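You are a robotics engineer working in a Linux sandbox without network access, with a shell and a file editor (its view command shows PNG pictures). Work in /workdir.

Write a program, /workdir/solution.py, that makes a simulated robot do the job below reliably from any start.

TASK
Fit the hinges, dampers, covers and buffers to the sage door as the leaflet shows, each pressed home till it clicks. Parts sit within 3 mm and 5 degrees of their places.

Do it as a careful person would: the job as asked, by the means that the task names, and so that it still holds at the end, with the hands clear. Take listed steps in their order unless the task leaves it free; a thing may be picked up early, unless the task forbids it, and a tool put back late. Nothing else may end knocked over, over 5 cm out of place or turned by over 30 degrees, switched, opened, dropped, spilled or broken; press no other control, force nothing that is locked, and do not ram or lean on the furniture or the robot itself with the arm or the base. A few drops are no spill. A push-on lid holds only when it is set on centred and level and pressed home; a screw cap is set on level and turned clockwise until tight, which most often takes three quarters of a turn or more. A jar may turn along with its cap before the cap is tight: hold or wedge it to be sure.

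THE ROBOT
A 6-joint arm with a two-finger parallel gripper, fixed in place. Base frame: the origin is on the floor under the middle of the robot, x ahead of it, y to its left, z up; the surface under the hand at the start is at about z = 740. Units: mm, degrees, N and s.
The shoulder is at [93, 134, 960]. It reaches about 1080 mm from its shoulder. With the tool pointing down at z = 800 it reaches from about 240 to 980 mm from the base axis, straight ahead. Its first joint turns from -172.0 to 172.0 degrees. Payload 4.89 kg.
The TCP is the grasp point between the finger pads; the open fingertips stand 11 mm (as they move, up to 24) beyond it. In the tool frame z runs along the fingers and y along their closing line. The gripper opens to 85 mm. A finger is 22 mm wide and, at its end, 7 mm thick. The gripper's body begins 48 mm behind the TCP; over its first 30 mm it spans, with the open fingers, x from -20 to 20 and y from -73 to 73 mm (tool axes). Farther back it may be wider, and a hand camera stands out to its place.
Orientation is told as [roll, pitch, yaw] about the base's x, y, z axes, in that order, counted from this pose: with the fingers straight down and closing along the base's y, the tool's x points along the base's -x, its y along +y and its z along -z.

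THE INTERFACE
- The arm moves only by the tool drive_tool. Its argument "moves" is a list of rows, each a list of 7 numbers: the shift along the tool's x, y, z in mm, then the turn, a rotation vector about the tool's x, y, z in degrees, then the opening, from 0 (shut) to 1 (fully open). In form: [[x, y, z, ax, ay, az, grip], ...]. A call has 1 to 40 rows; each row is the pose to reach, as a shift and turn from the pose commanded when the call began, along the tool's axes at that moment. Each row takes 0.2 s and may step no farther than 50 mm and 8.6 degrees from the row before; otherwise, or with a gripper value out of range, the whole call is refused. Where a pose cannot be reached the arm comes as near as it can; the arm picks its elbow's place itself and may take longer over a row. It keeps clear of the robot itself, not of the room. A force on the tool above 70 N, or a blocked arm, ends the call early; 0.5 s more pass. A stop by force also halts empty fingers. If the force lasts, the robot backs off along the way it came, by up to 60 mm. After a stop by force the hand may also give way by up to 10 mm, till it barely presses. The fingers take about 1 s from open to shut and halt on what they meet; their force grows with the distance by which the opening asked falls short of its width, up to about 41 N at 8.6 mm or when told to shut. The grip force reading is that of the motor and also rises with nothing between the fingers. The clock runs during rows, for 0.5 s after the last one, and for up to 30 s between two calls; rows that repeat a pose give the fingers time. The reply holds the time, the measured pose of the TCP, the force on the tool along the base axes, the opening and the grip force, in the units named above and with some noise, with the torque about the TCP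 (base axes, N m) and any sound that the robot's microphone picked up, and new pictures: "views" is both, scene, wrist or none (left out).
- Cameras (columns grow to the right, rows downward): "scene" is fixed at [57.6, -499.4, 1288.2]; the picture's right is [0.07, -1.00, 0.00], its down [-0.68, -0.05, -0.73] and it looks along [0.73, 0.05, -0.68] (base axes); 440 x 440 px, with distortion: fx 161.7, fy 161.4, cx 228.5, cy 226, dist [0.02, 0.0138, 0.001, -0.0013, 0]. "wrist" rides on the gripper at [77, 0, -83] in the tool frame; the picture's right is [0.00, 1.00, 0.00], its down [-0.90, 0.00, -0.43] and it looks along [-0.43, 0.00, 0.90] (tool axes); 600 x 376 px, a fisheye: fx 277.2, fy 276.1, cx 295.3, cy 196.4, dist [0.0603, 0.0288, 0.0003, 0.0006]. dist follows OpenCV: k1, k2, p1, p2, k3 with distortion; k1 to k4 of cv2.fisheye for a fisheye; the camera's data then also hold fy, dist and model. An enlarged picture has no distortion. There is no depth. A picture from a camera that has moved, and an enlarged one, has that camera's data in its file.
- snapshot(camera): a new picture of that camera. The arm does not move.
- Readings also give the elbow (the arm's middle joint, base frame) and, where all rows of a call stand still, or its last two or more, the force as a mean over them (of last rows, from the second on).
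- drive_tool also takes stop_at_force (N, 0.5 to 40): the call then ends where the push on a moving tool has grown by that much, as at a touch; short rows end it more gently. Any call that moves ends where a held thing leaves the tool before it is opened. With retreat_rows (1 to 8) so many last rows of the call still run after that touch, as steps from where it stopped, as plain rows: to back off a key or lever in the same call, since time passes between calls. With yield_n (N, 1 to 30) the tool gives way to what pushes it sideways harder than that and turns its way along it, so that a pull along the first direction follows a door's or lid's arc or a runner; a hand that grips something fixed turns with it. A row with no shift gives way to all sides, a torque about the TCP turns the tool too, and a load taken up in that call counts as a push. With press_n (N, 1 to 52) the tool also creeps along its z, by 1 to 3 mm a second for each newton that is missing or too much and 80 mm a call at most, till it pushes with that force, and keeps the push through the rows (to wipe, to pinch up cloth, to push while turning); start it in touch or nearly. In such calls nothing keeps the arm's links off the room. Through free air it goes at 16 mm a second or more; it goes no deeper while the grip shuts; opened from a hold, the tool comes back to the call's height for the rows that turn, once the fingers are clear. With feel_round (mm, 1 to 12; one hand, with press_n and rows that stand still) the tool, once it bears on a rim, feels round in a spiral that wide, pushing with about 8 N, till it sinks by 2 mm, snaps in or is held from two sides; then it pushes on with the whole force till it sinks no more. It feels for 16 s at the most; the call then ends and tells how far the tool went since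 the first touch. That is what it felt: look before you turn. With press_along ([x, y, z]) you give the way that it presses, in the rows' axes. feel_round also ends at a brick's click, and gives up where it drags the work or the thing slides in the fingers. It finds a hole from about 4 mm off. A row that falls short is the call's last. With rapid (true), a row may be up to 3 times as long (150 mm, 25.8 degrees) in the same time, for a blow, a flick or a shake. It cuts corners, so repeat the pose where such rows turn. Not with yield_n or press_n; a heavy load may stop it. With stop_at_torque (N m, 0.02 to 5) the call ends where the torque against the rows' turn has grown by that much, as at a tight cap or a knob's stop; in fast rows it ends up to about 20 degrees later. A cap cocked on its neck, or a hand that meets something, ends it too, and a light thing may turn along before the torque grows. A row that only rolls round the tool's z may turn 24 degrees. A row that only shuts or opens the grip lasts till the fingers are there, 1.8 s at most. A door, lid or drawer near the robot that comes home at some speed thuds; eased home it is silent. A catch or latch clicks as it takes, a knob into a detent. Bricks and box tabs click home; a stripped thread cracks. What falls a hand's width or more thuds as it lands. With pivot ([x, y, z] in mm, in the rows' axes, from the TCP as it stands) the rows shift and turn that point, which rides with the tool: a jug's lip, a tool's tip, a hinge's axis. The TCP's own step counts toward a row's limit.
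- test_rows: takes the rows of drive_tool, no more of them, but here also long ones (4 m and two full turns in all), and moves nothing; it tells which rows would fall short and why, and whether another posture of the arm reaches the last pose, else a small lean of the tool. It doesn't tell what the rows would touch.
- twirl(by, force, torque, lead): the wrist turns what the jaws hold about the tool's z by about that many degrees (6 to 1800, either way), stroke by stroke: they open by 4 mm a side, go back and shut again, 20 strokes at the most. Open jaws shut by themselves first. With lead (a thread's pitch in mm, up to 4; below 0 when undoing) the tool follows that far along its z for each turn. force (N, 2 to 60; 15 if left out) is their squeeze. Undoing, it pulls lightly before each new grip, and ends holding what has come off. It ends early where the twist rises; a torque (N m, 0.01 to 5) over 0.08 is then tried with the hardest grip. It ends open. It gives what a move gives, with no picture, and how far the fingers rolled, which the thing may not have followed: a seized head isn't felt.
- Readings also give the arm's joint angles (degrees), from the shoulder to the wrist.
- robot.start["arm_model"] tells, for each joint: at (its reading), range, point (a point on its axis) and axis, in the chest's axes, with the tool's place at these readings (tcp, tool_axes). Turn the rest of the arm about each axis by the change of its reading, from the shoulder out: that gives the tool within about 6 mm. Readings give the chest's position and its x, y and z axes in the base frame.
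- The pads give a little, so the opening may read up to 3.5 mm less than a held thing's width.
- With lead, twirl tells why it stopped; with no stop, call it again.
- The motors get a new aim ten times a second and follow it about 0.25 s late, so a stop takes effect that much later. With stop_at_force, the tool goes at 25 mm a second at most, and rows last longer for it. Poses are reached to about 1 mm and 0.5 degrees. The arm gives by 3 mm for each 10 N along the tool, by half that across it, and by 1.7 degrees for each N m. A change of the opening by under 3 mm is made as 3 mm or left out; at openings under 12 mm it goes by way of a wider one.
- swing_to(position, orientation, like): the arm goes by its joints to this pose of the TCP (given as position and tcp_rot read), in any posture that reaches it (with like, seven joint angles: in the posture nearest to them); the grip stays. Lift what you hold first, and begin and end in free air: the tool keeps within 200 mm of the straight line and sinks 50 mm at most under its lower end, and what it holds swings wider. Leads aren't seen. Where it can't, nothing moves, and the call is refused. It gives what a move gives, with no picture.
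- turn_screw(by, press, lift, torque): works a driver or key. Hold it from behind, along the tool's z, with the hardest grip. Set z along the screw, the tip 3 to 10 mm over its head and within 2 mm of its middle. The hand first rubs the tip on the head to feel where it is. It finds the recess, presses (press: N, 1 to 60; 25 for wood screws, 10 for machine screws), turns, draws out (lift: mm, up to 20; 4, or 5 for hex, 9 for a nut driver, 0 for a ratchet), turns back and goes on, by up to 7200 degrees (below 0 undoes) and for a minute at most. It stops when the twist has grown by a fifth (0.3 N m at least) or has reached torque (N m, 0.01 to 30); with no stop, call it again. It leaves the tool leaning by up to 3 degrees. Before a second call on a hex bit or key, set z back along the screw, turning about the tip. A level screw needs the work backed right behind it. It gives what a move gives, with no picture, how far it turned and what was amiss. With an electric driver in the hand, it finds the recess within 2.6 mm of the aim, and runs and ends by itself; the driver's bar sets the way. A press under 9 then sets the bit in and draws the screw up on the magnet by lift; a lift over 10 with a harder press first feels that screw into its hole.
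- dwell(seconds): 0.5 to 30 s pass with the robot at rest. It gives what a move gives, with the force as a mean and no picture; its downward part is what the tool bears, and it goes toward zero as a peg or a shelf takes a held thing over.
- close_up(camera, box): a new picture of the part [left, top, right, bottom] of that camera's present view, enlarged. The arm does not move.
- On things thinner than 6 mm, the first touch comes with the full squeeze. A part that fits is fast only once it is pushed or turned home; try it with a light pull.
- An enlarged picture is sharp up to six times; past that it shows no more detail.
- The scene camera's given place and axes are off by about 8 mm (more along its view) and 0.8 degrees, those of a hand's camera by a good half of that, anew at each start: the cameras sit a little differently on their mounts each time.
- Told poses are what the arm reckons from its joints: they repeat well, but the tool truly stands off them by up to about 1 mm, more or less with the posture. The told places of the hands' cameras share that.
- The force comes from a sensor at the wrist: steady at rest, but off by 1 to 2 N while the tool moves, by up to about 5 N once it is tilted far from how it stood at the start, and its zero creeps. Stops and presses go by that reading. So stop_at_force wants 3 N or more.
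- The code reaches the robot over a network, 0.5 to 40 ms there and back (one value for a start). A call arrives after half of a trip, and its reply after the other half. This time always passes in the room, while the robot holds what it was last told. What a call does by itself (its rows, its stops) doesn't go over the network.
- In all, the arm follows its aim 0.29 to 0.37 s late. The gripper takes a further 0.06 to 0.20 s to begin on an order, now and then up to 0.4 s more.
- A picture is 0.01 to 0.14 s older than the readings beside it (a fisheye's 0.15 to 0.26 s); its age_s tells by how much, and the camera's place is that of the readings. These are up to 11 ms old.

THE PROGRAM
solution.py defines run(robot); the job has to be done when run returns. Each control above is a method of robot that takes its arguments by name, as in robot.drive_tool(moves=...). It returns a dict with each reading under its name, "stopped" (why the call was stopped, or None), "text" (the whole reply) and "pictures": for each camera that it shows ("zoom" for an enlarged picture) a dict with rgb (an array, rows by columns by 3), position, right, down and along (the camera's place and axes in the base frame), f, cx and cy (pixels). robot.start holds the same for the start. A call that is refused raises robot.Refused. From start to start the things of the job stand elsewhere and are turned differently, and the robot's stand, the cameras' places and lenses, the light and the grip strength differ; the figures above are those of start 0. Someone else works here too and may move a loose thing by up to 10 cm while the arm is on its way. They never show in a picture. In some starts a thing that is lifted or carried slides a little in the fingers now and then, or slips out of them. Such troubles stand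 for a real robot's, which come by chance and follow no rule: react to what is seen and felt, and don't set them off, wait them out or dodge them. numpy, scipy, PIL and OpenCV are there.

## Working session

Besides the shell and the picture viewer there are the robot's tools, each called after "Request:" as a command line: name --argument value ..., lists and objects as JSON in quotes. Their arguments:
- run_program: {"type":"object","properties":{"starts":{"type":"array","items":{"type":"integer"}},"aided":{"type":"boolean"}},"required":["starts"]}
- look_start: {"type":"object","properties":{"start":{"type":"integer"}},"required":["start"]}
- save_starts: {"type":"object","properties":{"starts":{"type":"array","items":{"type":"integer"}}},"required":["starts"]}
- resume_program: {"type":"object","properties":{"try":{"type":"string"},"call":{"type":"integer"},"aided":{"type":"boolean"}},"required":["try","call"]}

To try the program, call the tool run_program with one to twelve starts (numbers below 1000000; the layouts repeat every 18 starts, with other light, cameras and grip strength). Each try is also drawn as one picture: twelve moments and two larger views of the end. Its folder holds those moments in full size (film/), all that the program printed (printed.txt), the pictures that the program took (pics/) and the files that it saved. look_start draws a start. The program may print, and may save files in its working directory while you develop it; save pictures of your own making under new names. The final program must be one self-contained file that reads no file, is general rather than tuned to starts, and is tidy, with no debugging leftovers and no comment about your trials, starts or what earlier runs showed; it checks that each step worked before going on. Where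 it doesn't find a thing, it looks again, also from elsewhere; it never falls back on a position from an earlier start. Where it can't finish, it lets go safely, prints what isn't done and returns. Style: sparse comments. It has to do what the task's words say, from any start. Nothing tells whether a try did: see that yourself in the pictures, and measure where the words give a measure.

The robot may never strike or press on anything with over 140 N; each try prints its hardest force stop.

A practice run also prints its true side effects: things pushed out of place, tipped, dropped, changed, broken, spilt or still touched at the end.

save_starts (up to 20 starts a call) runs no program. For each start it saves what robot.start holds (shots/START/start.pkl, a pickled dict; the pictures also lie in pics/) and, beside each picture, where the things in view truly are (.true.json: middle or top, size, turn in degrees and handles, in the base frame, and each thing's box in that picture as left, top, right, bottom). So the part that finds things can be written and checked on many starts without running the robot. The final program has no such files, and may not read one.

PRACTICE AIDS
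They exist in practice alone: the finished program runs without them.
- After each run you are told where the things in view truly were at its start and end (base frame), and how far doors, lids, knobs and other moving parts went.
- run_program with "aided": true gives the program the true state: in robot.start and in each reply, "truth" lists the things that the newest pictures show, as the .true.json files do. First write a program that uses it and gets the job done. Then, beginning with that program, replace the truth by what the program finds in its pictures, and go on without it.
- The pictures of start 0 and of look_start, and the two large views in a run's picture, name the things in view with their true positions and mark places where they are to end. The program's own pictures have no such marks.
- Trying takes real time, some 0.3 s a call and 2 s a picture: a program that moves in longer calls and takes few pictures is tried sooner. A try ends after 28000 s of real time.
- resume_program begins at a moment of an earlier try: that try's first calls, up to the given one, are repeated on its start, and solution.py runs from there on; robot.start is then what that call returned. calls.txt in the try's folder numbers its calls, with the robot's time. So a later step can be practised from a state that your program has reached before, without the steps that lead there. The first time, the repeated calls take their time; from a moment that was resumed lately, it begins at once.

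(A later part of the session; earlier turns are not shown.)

```bash
cd /workdir && cat src/a_geom.py src/b_shape.py src/c_models.py src/g_door.py
```

```text
from collections import namedtuple
from functools import lru_cache
from itertools import product

import cv2
import numpy as np
from scipy.optimize import nnls
from scipy.spatial.transform import Rotation

EX, EY, EZ = np.eye(3)


# ---------------------------------------------------------------- frames

def pose(p=(0, 0, 0), R=None):
    T = np.eye(4)
    T[:3, 3] = p
    if R is not None:
        T[:3, :3] = R
    return T


def shift(x, y, z):
    return pose((x, y, z))


def spin(vector):
    return cv2.Rodrigues(np.radians(np.asarray(vector, float)))[0]


def turn(axis, degrees):
    return pose(R=spin(axis * degrees))


def nudge(x):
    return pose(x[:3], spin(x[3:6]))


def twist(T):
    """The shift and the rotation vector (degrees) of a pose."""
    return np.r_[T[:3, 3], Rotation.from_matrix(T[:3, :3]).as_rotvec(degrees=True)]


def inv(T):
    return pose(-T[:3, :3].T @ T[:3, 3], T[:3, :3].T)


def apply(T, points):
    return np.asarray(points, float) @ T[:3, :3].T + T[:3, 3]


def unit(v):
    v = np.asarray(v, float)
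    return v / (np.linalg.norm(v, axis=-1, keepdims=True) + 1e-12)


def norm(v):
    return float(np.linalg.norm(v))


def heading(v):
    return float(np.degrees(np.arctan2(v[1], v[0])))


def flat(x, y, z, yaw):
    return shift(x, y, z) @ turn(EZ, yaw)


def angle(a, b):
    return float(np.degrees(np.arccos(np.clip(unit(a) @ unit(b), -1, 1))))


# ---------------------------------------------------------------- shapes

class Prism:
    """A convex prism with rounded edges, and sample points along those edges.

    tone is -1 for a body darker than what lies round it, 1 for a lighter one, 0 if unknown.
    """

    def __init__(self, outline, z0, z1, r=0.0, at=None, tone=0, weight=1.0, crease=0.0, gap=1.5):
        at = np.eye(4) if at is None else at
        a = np.asarray(outline, float)
        b = np.roll(a, -1, 0)
        along = np.c_[unit(b - a), np.zeros(len(a))]
        out = np.cross(along, EZ)
        self.solid, self.r = z1 - z0 > 0.3, r
        z0, z1 = z0 + r, z1 - r
        rows = []
        for i in range(len(a)):
            n = max(1, round(norm(b[i] - a[i]) / gap))
            for s in (np.arange(n) + 0.5) / n:
                xy = a[i] + s * (b[i] - a[i])
                if self.solid:
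                    rows.append([*xy, z1, *along[i], *out[i], *EZ, crease])
                    rows.append([*xy, z0, *along[i], *out[i], *-EZ, crease])
                else:
                    rows.append([*xy, z1, *along[i], *(0.01 * out[i] - EZ), *EZ, 0])
            n = int((z1 - z0) / gap)
            sharp = out[i] @ out[i - 1] < 0.5
            for s in (np.arange(n) + 0.5) / max(n, 1):
                rows.append([*a[i], z0 + s * (z1 - z0), *EZ, *out[i], *out[i - 1], crease * sharp])
        rows = np.array(rows)
        R = at[:3, :3]
        self.table = np.c_[apply(at, rows[:, :3]), rows[:, 3:6] @ R.T, rows[:, 6:9] @ R.T, rows[:, 9:12] @ R.T,
                           rows[:, 12], np.tile([r, tone, weight], (len(rows), 1))]
        self.normals = np.vstack([out, EZ, -EZ]) @ R.T
        self.offsets = np.r_[(out[:, :2] * a).sum(1), z1, -z0] + r + self.normals @ at[:3, 3]
        self.corners = apply(at, np.vstack([np.c_[a + r * unit(out + np.roll(out, 1, 0))[:, :2], np.full(len(a), z)]
                                            for z in (z0 - r, z1 + r)]))

    def span(self, eye, points, grow):
        """Where the rays from eye through points enter and leave, as shares of their length."""
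        rate = (points - eye) @ self.normals.T
        room = self.offsets + grow - self.normals @ eye
        with np.errstate(divide="ignore", invalid="ignore"):
            t = room / rate
        return np.where(rate < 0, t, -np.inf).max(1), np.where(rate >= 0, t, np.inf).min(1)


def box(x0, x1, y0, y1, z0, z1, r=0.0, **kw):
    return Prism([(x0 + r, y0 + r), (x1 - r, y0 + r), (x1 - r, y1 - r), (x0 + r, y1 - r)], z0, z1, r, **kw)


def cylinder(x, y, radius, z0, z1, r=0.0, sides=28, **kw):
    a = np.arange(sides) * 2 * np.pi / sides
    radius = (radius - r) / np.cos(np.pi / sides)
    return Prism(np.c_[x + radius * np.cos(a), y + radius * np.sin(a)], z0, z1, r, **kw)


def plate(x0, x1, y0, y1, z0, z1, corner, r=0.0, **kw):
    outline = []
    for k, (x, y) in enumerate([(x1 - corner, y1 - corner), (x0 + corner, y1 - corner),
                                (x0 + corner, y0 + corner), (x1 - corner, y0 + corner)]):
        a = np.radians(90 * k + np.linspace(0, 90, 5))
        outline += list(np.c_[x + (corner - r) * np.cos(a), y + (corner - r) * np.sin(a)])
    return Prism(outline, z0, z1, r, **kw)


class Shape:
    """A body made of prisms. Of a plain one, only the outer silhouette shows in a picture.

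    It is taken to hide what lies behind it and within halo of its outline.
    """

    def __init__(self, prisms, plain=False, halo=0.4):
        self.prisms, self.plain, self.halo = prisms, plain, halo
        self.table = np.vstack([p.table for p in prisms])
        self.owner = np.concatenate([np.full(len(p.table), i) for i, p in enumerate(prisms)])
        self.corners = np.vstack([p.corners for p in prisms])
        self.middle = (self.corners.min(0) + self.corners.max(0)) / 2

    def hides(self, eye, points):
        hidden = np.zeros(len(points), bool)
        for prism in self.prisms:
            near, far = prism.span(eye, points, self.halo)
            hidden |= (near < far) & (near < 1) & (far > 0)
        return hidden

    def gaps(self, points):
        """How far points are from a shape that is made of boxes."""
        return np.min([np.linalg.norm(np.maximum(points @ p.normals.T - p.offsets + p.r, 0), axis=1) - p.r
                       for p in self.prisms], axis=0)

    def edges(self, eye):
        """The edge points in sight from eye, with their outward directions, tones and weights."""
        t = self.table
        ray = unit(t[:, :3] - eye)
        front1, front2 = (ray * t[:, 6:9]).sum(1) < 0, (ray * t[:, 9:12]).sum(1) < 0
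        rim = front1 != front2
        keep = (rim | (front1 & front2 & (t[:, 12] > 0))) & (t[:, 15] > 0)
        t, ray, rim, owner = t[keep], ray[keep], rim[keep], self.owner[keep]
        both = unit(t[:, 6:9] + t[:, 9:12])
        side = unit(np.cross(t[:, 3:6], ray))
        side *= np.where(rim, np.sign((side * both).sum(1)), np.sign((side * t[:, 6:9]).sum(1)))[:, None]
        points = t[:, :3] + t[:, 13:14] * np.where(rim[:, None], side, both)
        keep = np.ones(len(t), bool)
        for i, prism in enumerate(self.prisms):
            if prism.solid:
                near, far = prism.span(eye, points, -0.05)
                keep &= ~((near < far) & ((near < 1) | self.plain) & (owner != i))
        weight = t[:, 15] * np.where(rim, 1, t[:, 12])
        return points[keep], t[keep, 3:6], side[keep], t[keep, 14], weight[keep]


# ---------------------------------------------------------------- the things of the job
# The door's frame: its top face's middle, y toward the hinge edge. A part's frame is parallel to
# that once the part is fitted.

TABLE = 740.0
DOOR_HEIGHT = 46.0
BORES = [(-110, 87.5), (110, 87.5)]
BUFFER_HOLES = [(-150, -85), (150, -85)]


def hole(x, y, radius, **kw):
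    return cylinder(x, y, radius, -0.01, 0, sides=48 if radius > 10 else 24, tone=-1, **kw)


BORE = Shape([hole(0, 0, 17.5), hole(-22.5, -9.5, 4), hole(22.5, -9.5, 4)])
BUFFER_HOLE = Shape([hole(0, 0, 2.5, at=shift(0, 0, -0.7))])
DOOR_HOLES = Shape([hole(x + dx, y + dy, r) for x, y in BORES for dx, dy, r in ((0, 0, 17.5), (-22.5, -9.5, 4), (22.5, -9.5, 4))]
                   + [hole(x, y, 2.5, at=shift(0, 0, -0.7)) for x, y in BUFFER_HOLES])
DOOR = Shape(DOOR_HOLES.prisms + [box(-180, 180, -110, 110, -0.01, 0, gap=4, weight=0.5)])
SLAB = Shape([box(-180, 180, -110, 110, -19, 0, gap=99)])
JIG = Shape([box(*sides, -DOOR_HEIGHT, top, gap=99) for *sides, top in (
    (-180, 180, -110, -55, 0), (-180, 180, 55, 110, 0), (-180, -125, -110, 110, 0), (125, 180, -110, 110, 0),
    (-201, 201, -61, 61, -6), (-101, 101, -130, 0, -6), (-152, 152, 0, 122, -6), (-210, 210, -134, 166, -37),
    (-118, -102, 121, 163, 8), (102, 118, 121, 163, 8))], halo=-0.8)
SCREWS = Shape([cylinder(x, y, 6, -37, -36, sides=10) for x in (-197, 197) for y in (-120, 152)])
REST = Shape([box(-95, 95, -70, 70, 0, 12, 0.5, crease=1, gap=4), box(-80, 80, 50.5, 65, 12, 32, 0.5, crease=1, gap=4)],
             halo=-0.8)
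LEAFLET = Shape([Prism([(-96.5, 0), (96.5, 0), (38, 265)], -210, 210, at=pose(R=np.c_[EY, EZ, EX]), gap=10)])

HINGE = Shape([plate(-31, 31, -21, -1, 0, 2, 5, 0.3),
               cylinder(0, 0, 17.2, -11.5, 0, 1.5, sides=36),
               box(-8.9, 8.9, 10.3, 78, 8, 22, 0.6),
               box(-6.4, 6.4, 2.2, 15, 0, 12.5, 1.2, weight=0.5),
               box(-11, 11, -1, 14, 0, 0.29, tone=-1),
               *[cylinder(x, -9.5, 3.9, 2, 3.5, 0.2, sides=16) for x in (-22.5, 22.5)],
               *[cylinder(x, -9.5, 3.6, -10, 0, 0.8, sides=16) for x in (-22.5, 22.5)],
               *[cylinder(0, y, 3.4, 22, 22.1, sides=16, tone=-1, weight=2) for y in (30, 60)],
               *[box(-7.6, 7.6, y - 1, y + 1, 21, 24, 0.7, weight=0.3) for y in (12.3, 45.3, 76.3)]])
CUP_COVER = Shape([box(-33.8, 33.8, -11.3, 11.3, 0, 4.5, 2, tone=-1),
                   box(-33.8, 33.8, -11.3, -9.3, -3.5, 0, 0.7, tone=-1),
                   box(-33.8, -31.8, -9.3, 11.3, -3.5, 0, 0.7, tone=-1),
                   box(31.8, 33.8, -9.3, 11.3, -3.5, 0, 0.7, tone=-1)], plain=True)
DAMPER = Shape([box(-11.7, 11.7, -14.9, 14.9, 0, 13.2, 1.4),
                box(-11.7, -9.6, -14.8, 14.8, -7.8, 0, 0.5, tone=-1),
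                box(9.6, 11.7, -14.8, 14.8, -7.8, 0, 0.5, tone=-1),
                cylinder(0, 7.55, 3, 14, 22.9, 0.4, sides=16, at=turn(EX, 90))], plain=True)
ARM_COVER = Shape([box(-11.6, 11.6, -13.85, 13.85, 0, 3.5, 1.6, tone=-1),
                   box(-11.35, -9.7, -13.8, 13.8, -8, 0, 0.5, tone=-1),
                   box(9.7, 11.35, -13.8, 13.8, -8, 0, 0.5, tone=-1)], plain=True)
BUFFER = Shape([cylinder(0, 0, 6.12, 1, 8.4, 0.9, sides=24), cylinder(0, 0, 6.12, 0, 7.5, 0.1, sides=24),
                cylinder(0, 0, 3, 6.9, 9.15, 0.5, sides=16), cylinder(0, 0, 2.38, -6.8, 0, 0.8, sides=12)], plain=True)


# ---------------------------------------------------------------- the door

def ring(centre, radius, n=12):
    a = np.arange(n) * 2 * np.pi / n
    return np.asarray(centre) + radius * np.c_[np.cos(a), np.sin(a), np.zeros(n)]


def hues(rgb, blur=1.2):
    """Warmth, greenness and lightness of each pixel."""
    r, g, b = np.log(cv2.GaussianBlur(rgb.astype(np.float32), (0, 0), blur) + 8).transpose(2, 0, 1)
    return np.dstack([r - b, g - (r + b) / 2, (r + g + b) / 3])


def table_hue(view):
    """The table's colour in a picture, as the measure for the camera's colour cast."""
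    h = hues(view.rgb).reshape(-1, 3)
    h = h[h[:, 2] > 4.2]
    return np.median(h[h[:, 0] > np.percentile(h[:, 0], 90) - 0.15], axis=0)


def door_blob(view, x0, x1, y0, y1, step):
    """The largest sage patch at the door's height: its outline, and the holes in it."""
    rgb, seen = view.plan(shift(0, 0, TABLE + DOOR_HEIGHT), x0, x1, y0, y1, step)
    warm, green, light = (hues(rgb) - table_hue(view)).transpose(2, 0, 1)
    sage = (-0.55 < warm) & (warm < -0.17) & (green > 0.05) & (light > -0.8) & seen
    mask = cv2.morphologyEx(sage.astype(np.uint8), cv2.MORPH_OPEN, np.ones((3, 3)))
    outlines = cv2.findContours(mask, cv2.RETR_EXTERNAL, cv2.CHAIN_APPROX_NONE)[0]
    outlines = [o for o in outlines if 15000 < cv2.contourArea(o) * step ** 2 < 130000]
    return max(outlines, key=cv2.contourArea)[:, 0] * step + np.float32([x0, y0]) if outlines else None


def door_pose(view, near):
    """The door's pose from a picture that shows all of it."""
    outline = door_blob(view, near[0] - 400, near[0] + 400, near[1] - 400, near[1] + 400, 2)
    if outline is None:
        return None, near
    (x, y), (long, short), yaw = cv2.minAreaRect(outline.astype(np.float32))
    if long < short:
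        long, short, yaw = short, long, yaw + 90
    if abs(long - 360) > 45 or abs(short - 220) > 45:
        return None, np.array([x, y])
    best = []
    for guess in (flat(x, y, TABLE + DOOR_HEIGHT, yaw + flip) for flip in (0, 180)):
        def place(d):
            return [inv(view.pose) @ guess @ flat(*d)]
        d, _ = align([(view, DOOR, [view.hand])], place, [10, 10, 10, 3], [10, 6, 4, 2.5, 1.5])
        fitted = guess @ flat(*d)
        _, share = align([(view, DOOR_HOLES, [view.hand])], lambda e: [inv(view.pose) @ fitted @ nudge(e)], [2, 2, 2, 0.5, 0.5, 0.5], [3, 1.5])
        best.append((share, fitted))
    share, fitted = max(best, key=lambda b: b[0])
    return (fitted if share > 0.5 else None), np.array([x, y])


def find_door(arm, room):
    """Finds the door, first roughly from the scene camera, then from above."""
    outline = door_blob(View(arm.robot.start["pictures"]["scene"]), -300, 1100, -1100, 1100, 5)
    leads = [] if outline is None else [np.array(cv2.minAreaRect(outline.astype(np.float32))[0])]
    leads += [680 * np.array([np.cos(a), np.sin(a)]) for a in np.radians([0, 40, -40, 80, -80])]
    for near in leads:
        for _ in range(3):
            if not room.look_at([*near, TABLE + DOOR_HEIGHT], 400, [heading(near)], [80, 70, 60], 10):
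                break
            view = arm.picture(ring([*near, TABLE + DOOR_HEIGHT], 290))
            door, seen = door_pose(view, near)
            if door is not None:
                return door, view
            if norm(seen - near) < 20:
                break
            near = seen
    raise Trouble("the door was not found")


def feel_door(arm, room, door):
    """The door's pose, with its height taken by a touch of the shut fingers."""
    spot = door @ shift(0, 80, fingertip(0)) @ GRIP
    room.travel(spot @ shift(0, 0, -25), 0)
    if arm.follow(arm.line(spot @ shift(0, 0, 15), 3), stop_at_force=4):
        raise Trouble("the door was not felt")
    rise = arm.tool[2, 3] - spot[2, 3]
    arm.follow(arm.line(arm.tool @ shift(0, 0, -25)), settle=0)
    return shift(0, 0, rise) @ door


def calibrate(arm, room, door, first):
    """Finds how the hand camera truly sits, from the door's holes seen from several sides."""
    views = [first]
    ahead = heading(door[:3, 1])
    left, right = (apply(door, [*b, 0]) for b in BORES)
    for spot, azimuth, elevation in ((right, -85, 50), (right, 0, 78), (left, 0, 48), (left, 85, 50)):
        if room.look_at(spot, 190, [ahead + azimuth * k for k in (1, 0.8, 0.6)], [elevation, 60, 70],
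                        cost=lambda a: abs(a - ahead - azimuth)):
            views.append(arm.picture(ring(spot, 42)))
    jobs = [(v, DOOR, [v.hand]) for v in views]

    def place(x):
        return [inv(v.tool @ nudge(play) @ arm.mount @ nudge(x[:6])) @ door @ flat(*x[6:10])
                for v, play in zip(views, x[10:].reshape(-1, 6))]

    spread = [6, 6, 8, 0.7, 0.7, 0.7, 8, 8, 0.05, 1] + [0.15, 0.15, 0.15, 0.03, 0.03, 0.03] * len(views)
    x, share = align(jobs, place, spread, [12, 9, 6, 4, 2.5, 1.5, 1, 0.8])
    if share < 0.3 or len(views) < 4:
        raise Trouble("the door's holes were not made out")
    arm.fix = nudge(x[:6])
    return door @ flat(*x[6:10])
```

```bash
cd /workdir && cat src/d_view.py src/e_arm.py; cat x_log.py x_drop.py; cat /tmp/mc.py
```

```text
# ---------------------------------------------------------------- pictures

class View:
    """A picture with its camera. fix is the camera's true pose as seen from its told one."""

    def __init__(self, picture, fix=None):
        axes = np.c_[picture["right"], picture["down"], picture["along"]]
        self.told = pose(picture["position"], Rotation.from_matrix(axes).as_matrix())
        self.pose = self.told if fix is None else self.told @ fix
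        self.rgb = np.asarray(picture["rgb"])
        self.f = np.array([picture["f"], picture.get("fy", picture["f"])], float)
        self.centre = np.array([picture["cx"], picture["cy"]], float)
        self.fisheye = picture.get("model") == "fisheye"
        self.dist = np.asarray(picture.get("dist", np.zeros(5)), float)
        self.size = np.array(self.rgb.shape[1::-1])
        self.blurred = {}

    def pixels(self, q):
        """Points in the camera's frame, as pixels."""
        q = np.atleast_2d(q)
        k = self.dist
        if self.fisheye:
            r = np.hypot(q[:, 0], q[:, 1]) + 1e-9
            a = np.arctan2(r, q[:, 2])
            xy = q[:, :2] * (a * (1 + k[0] * a ** 2 + k[1] * a ** 4 + k[2] * a ** 6 + k[3] * a ** 8) / r)[:, None]
        else:
            xy = q[:, :2] / np.maximum(q[:, 2:], 1e-3)
            if k.any():
                x, y = xy.T
                r2 = x * x + y * y
                xy = xy * (1 + k[0] * r2 + k[1] * r2 ** 2 + k[4] * r2 ** 3)[:, None] + np.c_[
                    2 * k[2] * x * y + k[3] * (r2 + 2 * x * x), k[2] * (r2 + 2 * y * y) + 2 * k[3] * x * y]
        return xy * self.f + self.centre

    def project(self, points):
        return self.pixels(apply(inv(self.pose), points))

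    def rays(self, uv):
        """The ways from the camera through the pixels of an enlarged picture."""
        xy = (np.atleast_2d(uv) - self.centre) / self.f
        return unit(np.c_[xy, np.ones(len(xy))]) @ self.pose[:3, :3].T

    def onto(self, uv, z):
        rays = self.rays(uv)
        return self.pose[:3, 3] + rays * ((z - self.pose[2, 3]) / rays[:, 2:])

    def inside(self, uv, margin=0):
        return np.all((uv >= margin) & (uv <= self.size - 1 - margin), axis=-1)

    def tones(self, blur):
        """Lightness and two hues, on a scale that hardly depends on the light's strength."""
        if blur not in self.blurred:
            r, g, b = np.log(cv2.GaussianBlur(self.rgb.astype(np.float32), (0, 0), blur) + 40).transpose(2, 0, 1)
            self.blurred[blur] = np.dstack([(r + g + b) / 3, 1.5 * (r - b), 3 * (g - (r + b) / 2)])
        return self.blurred[blur]

    def silhouette(self, shape, T, rim=0):
        """The pixels that a shape at T in the camera's frame covers, and rim more round them."""
        mask = np.zeros(self.size[::-1], np.uint8)
        for prism in shape.prisms:
            q = apply(T, prism.corners)
            if q[:, 2].max() > 0:
                cv2.fillConvexPoly(mask, cv2.convexHull(np.clip(self.pixels(q), -9e3, 9e3).round().astype(np.int32)), 1)
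        return cv2.dilate(mask, np.ones((2 * rim + 1, 2 * rim + 1))) > 0

    def edge_map(self, slack):
        """For eight directions, how clear an edge lies across each, within slack pixels of each pixel."""
        gx, gy = (cv2.Sobel(self.tones(1.0), -1, *d) * 0.45 for d in ((1, 0), (0, 1)))
        strength = np.array([np.linalg.norm(gx * np.cos(a) + gy * np.sin(a), axis=2) for a in np.arange(8) * np.pi / 8])
        clear = np.clip((strength - 0.05) / 0.15, 0, 1) * (strength > 0.9 * strength.max(0))
        disc = cv2.getStructuringElement(cv2.MORPH_ELLIPSE, (2 * slack + 1, 2 * slack + 1))
        return np.array([cv2.GaussianBlur(cv2.dilate(c.astype(np.float32), disc), (0, 0), slack) for c in clear])

    def plan(self, frame, x0, x1, y0, y1, step):
        """The picture laid out on the xy plane of a frame, and which of its cells are in view."""
        x, y = np.meshgrid(np.arange(x0, x1, step), np.arange(y0, y1, step))
        q = apply(inv(self.pose) @ frame, np.c_[x.ravel(), y.ravel(), np.zeros(x.size)])
        uv = self.pixels(q).astype(np.float32).reshape(*x.shape, 2)
        seen = self.inside(uv, 1) & (unit(q)[:, 2] > 0.45).reshape(x.shape)
        return cv2.remap(self.rgb, uv[..., 0], uv[..., 1], cv2.INTER_LINEAR), seen


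def match_edges(view, shape, T, reach, screens=()):
    """Finds the picture's edges within reach (mm) of those of a shape at T in the camera's frame.

    screens are (shape, pose in the camera's frame) of what may stand in front of it.
    """
    points, along, side, tone, weight = shape.edges(inv(T)[:3, 3])
    q = apply(T, points)
    uv = view.pixels(q)
    keep = view.inside(uv, 4)
    for other, at in screens:
        back = inv(at)
        keep &= ~other.hides(back[:3, 3], apply(back, q))
    if keep.sum() < 6:
        return None
    points, along, side, tone, weight, q, uv = (v[keep] for v in (points, along, side, tone, weight, q, uv))
    tangent = unit(view.pixels(q + 0.1 * along @ T[:3, :3].T) - uv)
    normal = np.c_[-tangent[:, 1], tangent[:, 0]]
    normal *= np.sign(((view.pixels(q + 0.1 * side @ T[:3, :3].T) - uv) * normal).sum(1))[:, None]
    scale = view.f[0] / np.median(q[:, 2])
    n = int(max(3, reach * scale))
    blur = 1.0 if n < 9 else 1.6
    steps = np.arange(-n - 2, n + 3)
    image = view.tones(blur)
    profile = 0
    for off in (-3, -1.5, 0, 1.5, 3):
        at = (uv[:, None] + steps[None, :, None] * normal[:, None] + off * tangent[:, None]).astype(np.float32)
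        profile = profile + cv2.remap(image, at[..., 0], at[..., 1], cv2.INTER_LINEAR, borderMode=cv2.BORDER_REPLICATE) / 5
    slope = (profile[:, 2:] - profile[:, :-2]) * (0.8 + blur)
    strength = np.linalg.norm(slope, axis=2) * np.where(slope[..., 0] * tone[:, None] > 0, 0.15, 1)
    left, mid, right = strength[:, :-2], strength[:, 1:-1], strength[:, 2:]
    merit = np.sqrt(mid) * (mid >= left) * (mid >= right) * np.exp(-0.7 * (steps[2:-2] / n) ** 2)
    best = merit.argmax(1)
    rows = np.arange(len(best))
    a, b, c = left[rows, best], mid[rows, best], right[rows, best]
    found = steps[2:-2][best] + np.clip((c - a) / (2 * (2 * b - a - c) + 1e-9), -0.5, 0.5)
    sure = np.clip((b - 0.04) / 0.12, 0, 1) * (merit[rows, best] > 0)
    return dict(points=points, normal=normal, goal=((uv + found[:, None] * normal) * normal).sum(1),
                weight=weight, sure=sure, scale=scale, uv=uv, found=found)


def align(jobs, place, spread, reaches):
    """Fits a model to the edges in some pictures.

    jobs are (view, shape, screens); place(x) gives each shape's pose in its camera's frame; spread
    is how far each of the numbers x may stray from zero. Returns x and the share of edges that fit.
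    """
    spread = np.asarray(spread, float)
    x = np.zeros(len(spread))
    for reach in reaches:
        found = [match_edges(view, shape, T, reach, screens) for (view, shape, screens), T in zip(jobs, place(x))]
        used = [m for m in found if m]
        if not used:
            return x, 0.0
        weight = np.concatenate([m["weight"] for m in used])
        sure = np.concatenate([m["sure"] for m in used])

        def misses(x):
            return np.concatenate([((job[0].pixels(apply(T, m["points"])) * m["normal"]).sum(1) - m["goal"]) / m["scale"]
                                   for job, T, m in zip(jobs, place(x), found) if m])

        miss = misses(x)
        slope = np.array([(misses(x + 1e-3 * e) - miss) / 1e-3 for e in np.eye(len(x))]).T
        step = np.zeros(len(x))
        for width in np.maximum(reach * np.array([0.7, 0.45, 0.3, 0.2]), 0.12):
            w = weight * sure / (1 + ((miss + slope @ step) / width) ** 2) ** 2 / (0.35 + 0.3 * reach) ** 2
            step = -np.linalg.solve(slope.T @ (slope * w[:, None]) + np.diag(spread ** -2),
                                    slope.T @ (w * miss) + x * spread ** -2)
        x = x + step
    near = np.concatenate([np.full(len(m["sure"]), max(0.35, 1.4 / m["scale"])) for m in used])
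    return x, float((weight * sure * (np.abs(misses(x)) < near)).sum() / weight.sum())


def search(view, edge_map, shape, guesses, reach, step):
    """Slides each guessed pose about on the level to where most edges fit. Returns the poses, best first."""
    grid = np.arange(-reach, reach + step / 2, step)
    slides = np.array([(x, y, 0) for x in grid for y in grid if np.hypot(x, y) <= reach + step / 2])
    found = []
    for T in guesses:
        points, along, _, _, weight = shape.edges(apply(inv(T), view.pose[:3, 3]))
        some = slice(None, None, max(1, len(points) // 70))
        points, along, weight = apply(T, points[some]), along[some] @ T[:3, :3].T, weight[some]
        du, dv = (view.project(points + 0.1 * along) - view.project(points)).T
        across = np.round(np.arctan2(du, -dv) / (np.pi / 8)).astype(int) % 8
        uv = view.project((points + slides[:, None]).reshape(-1, 3)).reshape(len(slides), -1, 2)
        u, v = np.clip(uv, 0, view.size - 1).round().astype(int).transpose(2, 0, 1)
        score = (edge_map[across, v, u] * view.inside(uv)) @ weight / weight.sum()
        found.append((score.max(), shift(*slides[score.argmax()]) @ T))
    return [T for _, T in sorted(found, key=lambda f: -f[0])]


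def relief(view, shape, T):
    """The share of the light and shade within a shape's outline that its faces and hollows explain."""
    eye = apply(inv(T), view.pose[:3, 3])
    rim = 2 * max(1, round(0.55 * view.f[0] / norm(eye))) + 1
    inner = cv2.erode(view.silhouette(shape, inv(view.pose) @ T).astype(np.uint8), np.ones((rim, rim))) > 0
    uv = np.argwhere(inner & ~view.silhouette(*view.hand, 3))[:, ::-1]
    uv = uv[::1 + len(uv) // 3000]
    rays = view.rays(uv) @ T[:3, :3]
    points = eye + rays * (norm(eye) - 40)
    for _ in range(30):
        points += rays * np.minimum(shape.gaps(points), 20)[:, None]
    hit = shape.gaps(points) < 0.1
    if hit.sum() < 100:
        return 0.0
    points, uv = points[hit], uv[hit]
    normals = unit(np.array([shape.gaps(points + e) - shape.gaps(points - e) for e in 0.15 * np.eye(3)]).T)
    light = view.tones(0.8)[uv[:, 1], uv[:, 0], 0]
    table = np.c_[np.minimum(light, np.percentile(light, 97)), normals @ T[2, :3],
                  shape.gaps(points + 0.8 * normals), shape.gaps(points + 2.5 * normals)]
    u = (uv - uv.mean(0)) / 50
    trend = np.c_[np.ones(len(u)), u, u ** 2, u.prod(1)]
    table -= trend @ np.linalg.lstsq(trend, table, rcond=None)[0]
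    return 1 - (nnls(table[:, 1:], table[:, 0])[1] / (norm(table[:, 0]) + 1e-9)) ** 2


# ---------------------------------------------------------------- the arm

DOWN = np.diag([-1.0, 1.0, -1.0])
GRIP = pose(R=np.c_[-EY, -EX, -EZ])
OPEN = 85.0


def fingertip(width):
    """How far the fingertips stand beyond the TCP at an opening."""
    return np.sqrt(57.15 ** 2 - (width / 2 - 6) ** 2) - 33


@lru_cache(64)
def hand_balls(width):
    """The hand as rows of x, y, z and radius, in the tool's frame."""
    tip, half = fingertip(width), width / 2
    balls = [(88, 0, -98, 27), (55, 0, -115, 14), (0, 0, -115, 40), (0, 0, -150, 42), (0, 0, -195, 42)]
    balls += [(-52, y, z, 8) for y in (-7, 7) for z in (-84, -100, -114)]
    inner, outer = np.array([half + 7, tip - 44]), np.array([half + 25, tip - 49])
    root, knuckle = np.array([12.7, -77]), np.array([52 + min(half, 32) / 3, -59 - 0.55 * half])
    for s in (-1, 1):
        balls += [(x, s * (half + y), tip, 0) for x in np.linspace(-11, 11, 5) for y in (0, 6.5)]
        balls += [(x, s * (half + y), tip - back, 0) for x in (-11, 11) for y in (0, 6.5) for back in (5, 10)]
        balls += [(x, s * (half + 13.5), tip - 6, 0) for x in (-7.5, 7.5)]
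        balls += [(x, s * (half + 7), tip - back, 6.5) for x in (-4.5, 4.5) for back in (17, 30)]
        for a, b, share, x in ((inner, root, 0, 7), (inner, root, 0.35, 12), (inner, root, 0.7, 13),
                               (outer, knuckle, 0, 7), (outer, knuckle, 0.35, 7), (outer, knuckle, 0.7, 7),
                               (outer, knuckle, 1, 7)):
            y, z = a + share * (b - a)
            balls += [(-x, s * y, z, 7), (x, s * y, z, 7)]
        balls.append((0, s * 20, -76, 20))
    return np.array([(x, y, z, r and r + 1.5) for x, y, z, r in balls])


def finger_shape(width):
    """What of the hand can hide things from its camera."""
    tip, half = fingertip(width), width / 2
    parts = [box(-38, 38, -42, 42, -85, -62, gap=99)]
    for s in (-1, 1):
        parts.append(box(-20, 20, *sorted((0, s * (half + 34))), -85, tip - 56 - (OPEN - width) / 12, gap=99))
        for x, y0, y1, z0, z1 in ((11, 0, 7.5, -38, 0), (9, 7, 14, -38, -6), (15, 2, 34, -75, -36)):
            a, b = sorted((s * (half + y0), s * (half + y1)))
            parts.append(box(-x, x, a, b, tip + z0, tip + z1, gap=99))
    return Shape(parts)


class Kinematics:
    """Joint angles and tool poses of the arm, with its elbow up."""

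    def __init__(self, start):
        model = start["arm_model"]
        used = [0, 1, 3, 4, 5, 6]
        points, axes = np.array(model["point"])[used], np.array(model["axis"])[used]
        self.low, self.high = np.array(model["range"], float)[used].T
        self.base = np.array(start["chest position"]) + points[0]
        across = unit(axes[1])
        planar = points - np.outer(points @ across, across)
        self.upper, self.fore = norm(planar[2] - planar[1]), norm(planar[3] - planar[2])
        self.offset = (points[4] - points[0]) @ across
        self.link = abs((points[5] - points[4]) @ unit(axes[4]))
        self.length = (model["tcp"] - points[4]) @ unit(axes[5])

    def forward(self, q):
        """The tool's pose, and balls round the wrist and the forearm."""
        a = np.radians(q)
        out = np.array([np.cos(a[0]), np.sin(a[0]), 0])
        across = np.array([-out[1], out[0], 0])
        elbow = self.base + self.upper * (np.sin(a[1]) * out + np.cos(a[1]) * EZ)
        wrist = elbow + self.fore * (np.sin(a[1] + a[2]) * out + np.cos(a[1] + a[2]) * EZ)
        c, s = np.cos(a[3] - a[1] - a[2]), np.sin(a[3] - a[1] - a[2])
        link = c * out + s * EZ
        z = np.sin(a[4]) * (s * out - c * EZ) + np.cos(a[4]) * across
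        x = -np.cos(a[5]) * link - np.sin(a[5]) * np.cross(z, link)
        corner = wrist + self.offset * across
        hub = corner + self.link * link
        balls = np.c_[[hub - 15 * z, corner - 15 * link, wrist, 0.7 * wrist + 0.3 * elbow], [52, 52, 58, 45]]
        return pose(hub + self.length * z, np.c_[x, np.cross(z, x), z]), balls

    def inverse(self, T, side=1):
        """The joint angles for a pose, with the wrist bent to one side, or None if out of reach."""
        z = T[:3, 2]
        hub = T[:3, 3] - self.length * z - self.base
        far = np.hypot(hub[0], hub[1])
        if far < self.offset + 20:
            return None
        q0 = np.arctan2(hub[1], hub[0]) - np.arcsin(self.offset / far)
        out = np.array([np.cos(q0), np.sin(q0), 0])
        across = np.array([-out[1], out[0], 0])
        link = side * np.cross(z, across)
        bend = norm(link)
        link = unit(link)
        wrist = hub - self.link * link
        c = ((wrist @ out) ** 2 + wrist[2] ** 2 - self.upper ** 2 - self.fore ** 2) / (2 * self.upper * self.fore)
        if abs(c) > 1:
            return None
        q2 = np.arccos(c)
        q1 = np.arctan2(wrist @ out, wrist[2]) - np.arctan2(self.fore * np.sin(q2), self.upper + self.fore * c)
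        q = np.degrees([q0, q1, q2, q1 + q2 + np.arctan2(link[2], link @ out), np.arctan2(side * bend, z @ across),
                        np.arctan2(-T[:3, 0] @ np.cross(z, link), -T[:3, 0] @ link)])
        q[3] = (q[3] + 76) % 360 - 76
        return q

    def solve(self, T, side=1, spare=1.0):
        """As inverse, but None also near a joint's limit, a stretched elbow or a straight wrist."""
        q = self.inverse(T, side)
        margin = spare * np.array([3, 3, 14, 3, 3, 2])
        if q is None or np.any(q < self.low + margin) or np.any(q > self.high - np.minimum(margin, 4)):
            return None
        return q if abs(np.sin(np.radians(q[4]))) > 0.25 * spare else None


class Arm:
    """The robot's moves and pictures, in base-frame poses."""

    def __init__(self, robot):
        self.robot = robot
        self.kin = Kinematics(robot.start)
        self.take(robot.start)
        self.aim, self.opening = self.tool, min(self.width, OPEN)
        self.lens = View(robot.start["pictures"]["wrist"])
        self.mount = inv(self.tool) @ self.lens.told
        self.fix = np.eye(4)
        self.clicks = 0

    def take(self, reply):
        self.reply = reply
        self.tool = pose(reply["position"], Rotation.from_euler("xyz", reply["tcp_rot"], degrees=True).as_matrix() @ DOWN)
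        self.joints = np.delete(np.array(reply["joint angles"], float), 2)
        self.side = 1 if self.joints[4] > 0 else -1
        self.width = reply["gripper_width"]
        self.force = np.array(reply.get("mean force", reply["force"]), float)
        self.stopped = reply["stopped"]

    @property
    def eye(self):
        """The hand camera's pose in the tool's frame."""
        return self.mount @ self.fix

    def drive(self, poses, opening=None, **options):
        if opening is not None:
            self.opening = float(np.clip(opening, 0, OPEN))
        back = inv(self.aim)
        rows = [[*map(float, twist(back @ T)), self.opening / OPEN] for T in poses]
        self.take(self.robot.drive_tool(moves=rows, **options))
        # rows count from the commanded pose, round which the measured one scatters a little
        miss = twist(inv(poses[-1]) @ self.tool)
        if "press_n" in options and not self.stopped:
            self.aim = shift(0, 0, self.tool[2, 3] - poses[-1][2, 3]) @ poses[-1]
        else:
            self.aim = poses[-1] @ nudge(0.25 * miss) if not self.stopped and norm(miss) < 1.5 else self.tool
        self.clicks += any(word in self.reply["text"].partition("heard:")[2] for word in ("snap", "click"))
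        return not self.stopped

    def line(self, goal, step=40.0, start=None):
        """Poses along the straight way to goal."""
        start = self.aim if start is None else start
        way = twist(inv(start) @ goal)
        n = int(max(1, np.ceil(norm(way[:3]) / step), np.ceil(norm(way[3:]) / 7.5)))
        return [start @ nudge(way * k / n) for k in range(1, n + 1)]

    def follow(self, poses, opening=None, settle=1, **options):
        """Drives through any number of poses. False if something stopped the arm."""
        poses = list(poses) + [poses[-1]] * settle
        while poses:
            n = 1
            while n < min(len(poses), 40) and norm(twist(inv(self.tool) @ poses[n])[3:]) < 150:
                n += 1
            if not self.drive(poses[:n], opening, **options):
                return False
            poses = poses[n:]
        return True

    def picture(self, points, margin=10):
        """An enlarged picture of the hand camera that holds these points."""
        uv = self.lens.pixels(apply(inv(self.tool @ self.eye), points))
        low, high = uv.min(0) - margin, uv.max(0) + margin
        half = np.minimum(np.maximum((high - low) / 2, 48), (self.lens.size - 2) / 2)
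        middle = np.clip((low + high) / 2, half, self.lens.size - half)
        reply = self.robot.close_up(camera="wrist", box=[int(v) for v in np.r_[middle - half, middle + half]])
        self.last = reply
        view = View(reply["pictures"]["zoom"], self.fix)
        view.tool = view.told @ inv(self.mount)
        view.hand = (finger_shape(self.width), inv(self.eye))
        return view




# ---- dev logging (not part of the solution)
import pickle, os, time, traceback
np.set_printoptions(precision=2,suppress=True,linewidth=200)
_D=dict(n=0,calls=0,job=None,arm=None)
def _log(*a):
    arm=_D['arm']
    with open('log.txt','a') as f: _print(f"[{arm.reply['t']:6.1f} c{_D['calls']} v{_D['n']-1}]",*a,file=f)
_print=print
def print(*a):
    _print(*a); _log('!!!',*a)
def _patch(cls,name):
    def deco(f):
        old=getattr(cls,name); setattr(cls,name,lambda self,*a,**k:f(old,self,*a,**k))
    return deco
def _dp(p):
    return apply(inv(_D['door']),p).round(1) if 'door' in _D else p
@_patch(Arm,'take')
def _(old,self,reply):
    _D['arm']=self; old(self,reply)
@_patch(Arm,'drive')
def _(old,self,poses,opening=None,**o):
    _D['calls']+=1; r=old(self,poses,opening,**o); t=self.reply['text']
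    heard=t.partition('heard:')[2].split('\n')[0]
    if heard: _log('   heard',heard)
    if self.stopped and not ('stop_at_force' in o and 'as much as was asked' in self.stopped): _log('   STOP',self.stopped[:220],self.force)
    return r
@_patch(Arm,'picture')
def _(old,arm,*a,**k):
    _D['calls']+=1; v=old(arm,*a,**k)
    room=_D.get('room')
    pickle.dump(dict(told=v.told,rgb=v.rgb,f=v.f,centre=v.centre,tool=v.tool,width=arm.width,mount=arm.mount,fix=arm.fix,truth=arm.last.get('truth'),
        door=_D.get('door'),hue=_D.get('hue'),table=room.table,things=[(_NAMES[id(t.shape)],t.pose,t.fitted) for t in room.things],held=room.held and (_NAMES[id(room.held.shape)],room.hold)),open(f"v{_D['n']:03d}.pkl",'wb')); _D['n']+=1
    return v
_NAMES={id(v):k for k,v in list(globals().items()) if isinstance(v,Shape)}
@_patch(Room,'__init__')
def _(old,self,arm):
    old(self,arm); _D['room']=self
@_patch(Scout,'__init__')
def _(old,self,*a):
    old(self,*a); _D['door']=self.door; _D['hue']=self.sight.hue; _log('door',twist(self.door),'fix',twist(self.arm.fix))
@_patch(Scout,'survey')
def _(old,self,b):
    _log('survey',b); old(self,b); _log('stock',{k.name:len(self.room.parts(k)) for k in KINDS})
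@_patch(Scout,'inspect')
def _(old,self,p):
    _log('inspect',_dp(p)); old(self,p)
@_patch(Sight,'fixture')
def _(old,self,views,shape,*a):
    T,s=old(self,views,shape,*a); _log('fixture',_NAMES[id(shape)],_dp(T[:3,3]),round(s,2)); return T,s
@_patch(Sight,'identify')
def _(old,self,view,spot,kinds):
    t0=time.process_time(); r=old(self,view,spot,kinds)
    _log('  identify',_dp(spot.point),int(spot.area),int(spot.radius),round(float(spot.light),2),'->',r and (r[0].name,_dp(apply(r[1],r[0].shape.middle)),-r[1][2,:3]),round(self.score,2),f'{time.process_time()-t0:.1f}s'); return r
@_patch(Sight,'fit')
def _(old,self,views,shape,guess,spread,reaches,without=()):
    T,s=old(self,views,shape,guess,spread,reaches,without)
    if without and shape is not LEAFLET:
        M=guess@shift(*shape.middle); _log('  fit',_NAMES[id(shape)],twist(inv(M)@T@shift(*shape.middle)),round(s,2))
    return T,s
@_patch(Hand,'pick')
def _(old,self,part,plan):
    _log('pick',part.kind.name,_dp(part.middle),f'cost {plan.cost:.0f} w {plan.width} open {plan.opening:.0f} lean {angle((part.pose@plan.grip)[:3,2],-EZ):.0f}/{angle((plan.goal@plan.grip)[:3,2],-EZ):.0f}',plan.grip[:3,3])
    r=old(self,part,plan); _log('  picked',r,'width',self.arm.width,self.arm.reply['gripper_force'],r and twist(self.room.hold@plan.grip)); return r
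@_patch(Hand,'touch')
def _(old,self,goal,beyond,force):
    r=old(self,goal,beyond,force); _log('  touch',round(r,2),'lat',(inv(_D['door'])[:3,:3]@(self.arm.tool[:3,3]-goal[:3,3]))[:2],bool(self.arm.stopped)); _D['goal']=goal; return r
@_patch(Hand,'push')
def _(old,self,force,rows=None):
    old(self,force,rows); _log('  push',force,inv(_D['door'])[:3,:3]@(self.arm.tool[:3,3]-_D['goal'][:3,3]),'F',self.arm.force,'w',self.arm.width)
@_patch(Hand,'regard')
def _(old,self,view):
    G=self.room.hold; pads=shift(0,0,fingertip(self.width)-5); down=-view.tool[2,:3]
    x,s=align([(view,self.room.held.shape,[view.hand])],lambda x:[inv(self.arm.eye)@pads@nudge(x)@inv(pads)@G],np.hypot(self.doubt, np.r_[4 * down, 0, 3, 0]),(5,)+CLOSING)
    y,s2=align([(view,self.room.held.shape,[view.hand])],lambda x:[inv(self.arm.eye)@pads@nudge(x)@inv(pads)@G],self.doubt,CLOSING)
    _log('  in hand',y,round(s2,2),'free',x,round(s,2)); old(self,view); _log('  took',twist(inv(pads)@self.room.hold@inv(G)@pads))
@_patch(Hand,'set_down')
def _(old,self,goal,place):
    _log('set down',_dp(goal[:3,3])); return old(self,goal,place)
@_patch(Sight,'back_to_front')
def _(old,self,view,T):
    r=old(self,view,T)
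    if r: print('back to front')
    return r
@_patch(Job,'fit')
def _(old,self,kind,side):
    _log('=====',SIDES[side],kind.name); return old(self,kind,side)


# ---- dev only: lets go of carried parts on purpose, to practise finding them again
_R=dict(rng=None,done=set(),key=None,armed=False)
@_patch(Job,'fit')
def _(old,self,kind,side):
    _R['key']=(kind.name,side); return old(self,kind,side)
@_patch(Room,'travel')
def _(old,self,goal,opening=None):
    if _R['rng'] is None: _R['rng']=np.random.default_rng(int(abs(self.arm.robot.start['position'][0])*10))
    far=norm(goal[:3,3]-self.arm.tool[:3,3])>60
    if 'truth' in self.arm.robot.start and self.held and far and _R['key'] not in _R['done']:
        _R['done'].add(_R['key']); _R['armed']=_R['rng'].random()<(0.5 if self.held.kind is HINGES else 0.9)
    return old(self,goal,opening)
@_patch(Arm,'drive')
def _(old,self,poses,opening=None,**o):
    if not _R['armed']: return old(self,poses,opening,**o)
    _R['armed']=False; cut=int(_R['rng'].integers(1,max(2,len(poses)-3))); poses=poses[:cut+3]; back=inv(self.aim)
    rows=[[*map(float,twist(back@T)),(0 if k<cut else min(85,self.width+14))/OPEN] for k,T in enumerate(poses)]
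    _D['calls']+=1; self.take(self.robot.drive_tool(moves=rows)); self.aim=self.tool
    _log('DROP',_D['room'].held.kind.name,'at',_dp(self.tool[:3,3]),'row',cut)
    old(self,[self.aim]*3,min(85,self.width+14)); old(self,[self.aim]*3,0); self.stopped='test drop'
    return False
exec(open('/workdir/dev.py').read())
import types
def job_of(room,door):
    j=Job.__new__(Job); j.arm=room.arm; j.room=room; j.planner=Planner(room.arm,room); j.scout=types.SimpleNamespace(door=door); return j
def seat_of(door,kind,i):
    return door@shift(*BUFFER_HOLES[i],0) if kind is BUFFERS else door@shift(*BORES[i],0)@kind.seat
def chain(j,part,seat,verbose=False):
    steps=[]
    for k in range(8):
        t0=time.time()
        try: plan,p,fitting=j.choose(part.kind,seat)
        except Trouble: return False,steps+[f'NONE({time.time()-t0:.0f}s)']
        T=part.pose@plan.grip; E=plan.goal@plan.grip
        steps.append(f"{'fit' if fitting else 'stage'}[w{plan.width} {angle(T[:3,2],-EZ):.0f}/{angle(E[:3,2],-EZ):.0f} c{plan.cost:.0f} {time.time()-t0:.0f}s]")
        if fitting: j.room.things.remove(part); return True,steps
        part.move(plan.goal)
    j.room.things.remove(part); return False,steps
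if __name__=='__main__' and sys.argv[1]=='hard':
    K={k.name:k for k in KINDS}
    for run,(n,kn,T) in pickle.load(open('/tmp/hard.pkl','rb')).items():
        v,room,S=rec(run,n); j=job_of(room,v.d['door']); part=room.add(K[kn].shape,T,K[kn]); print(run,chain(j,part,seat_of(v.d['door'],K[kn],1)))
elif __name__=='__main__':
    kind=KINDS[int(sys.argv[1])]; rng=np.random.default_rng(int(sys.argv[3]) if len(sys.argv)>3 else 0); ok=0; N=int(sys.argv[2])
    for it in range(N):
        s=int(rng.integers(18)); d,arm,room=room_of(s); door=d['door']; j=job_of(room,door)
        for t in room.things:
            if t.shape is LEAFLET: t.doubt=8; t.move(t.pose)
        i=int(rng.integers(2))
        for k in KINDS[:KINDS.index(kind)+1]:
            for side in (0,1):
                if k is not kind or side<i: room.add(k.shape,seat_of(door,k,side),k).fitted=True
        ri=int(rng.integers(len(kind.rests))) if kind is not HINGES else int(rng.choice([0,5,6,7,8,9,10]))
        while True:
            p=apply(door,[rng.uniform(-450,450),rng.uniform(-250,220),0]); z=room.ground(p)
            T=flat(p[0],p[1],z,rng.uniform(0,360))@kind.rests[ri]
            if room.distances(apply(T,kind.shape.corners)).min()>-0.3 and norm(p[:2]-[60,0])<1000: break
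        part=room.add(kind.shape,T,kind); at=apply(inv(door),part.middle).round(); r=norm(p[:2]-[60,0])
        good,steps=chain(j,part,seat_of(door,kind,i)); ok+=good
        if not good or len(steps)>4 or os.environ.get('V'): print('OK ' if good else 'BAD',s,i,'rest',ri,at,f'r{r:.0f} yaw {heading((inv(door)@T)[:3,0]):.0f}',len(steps),*steps[:4],flush=True)
    print(kind.name,ok,'of',N)
```

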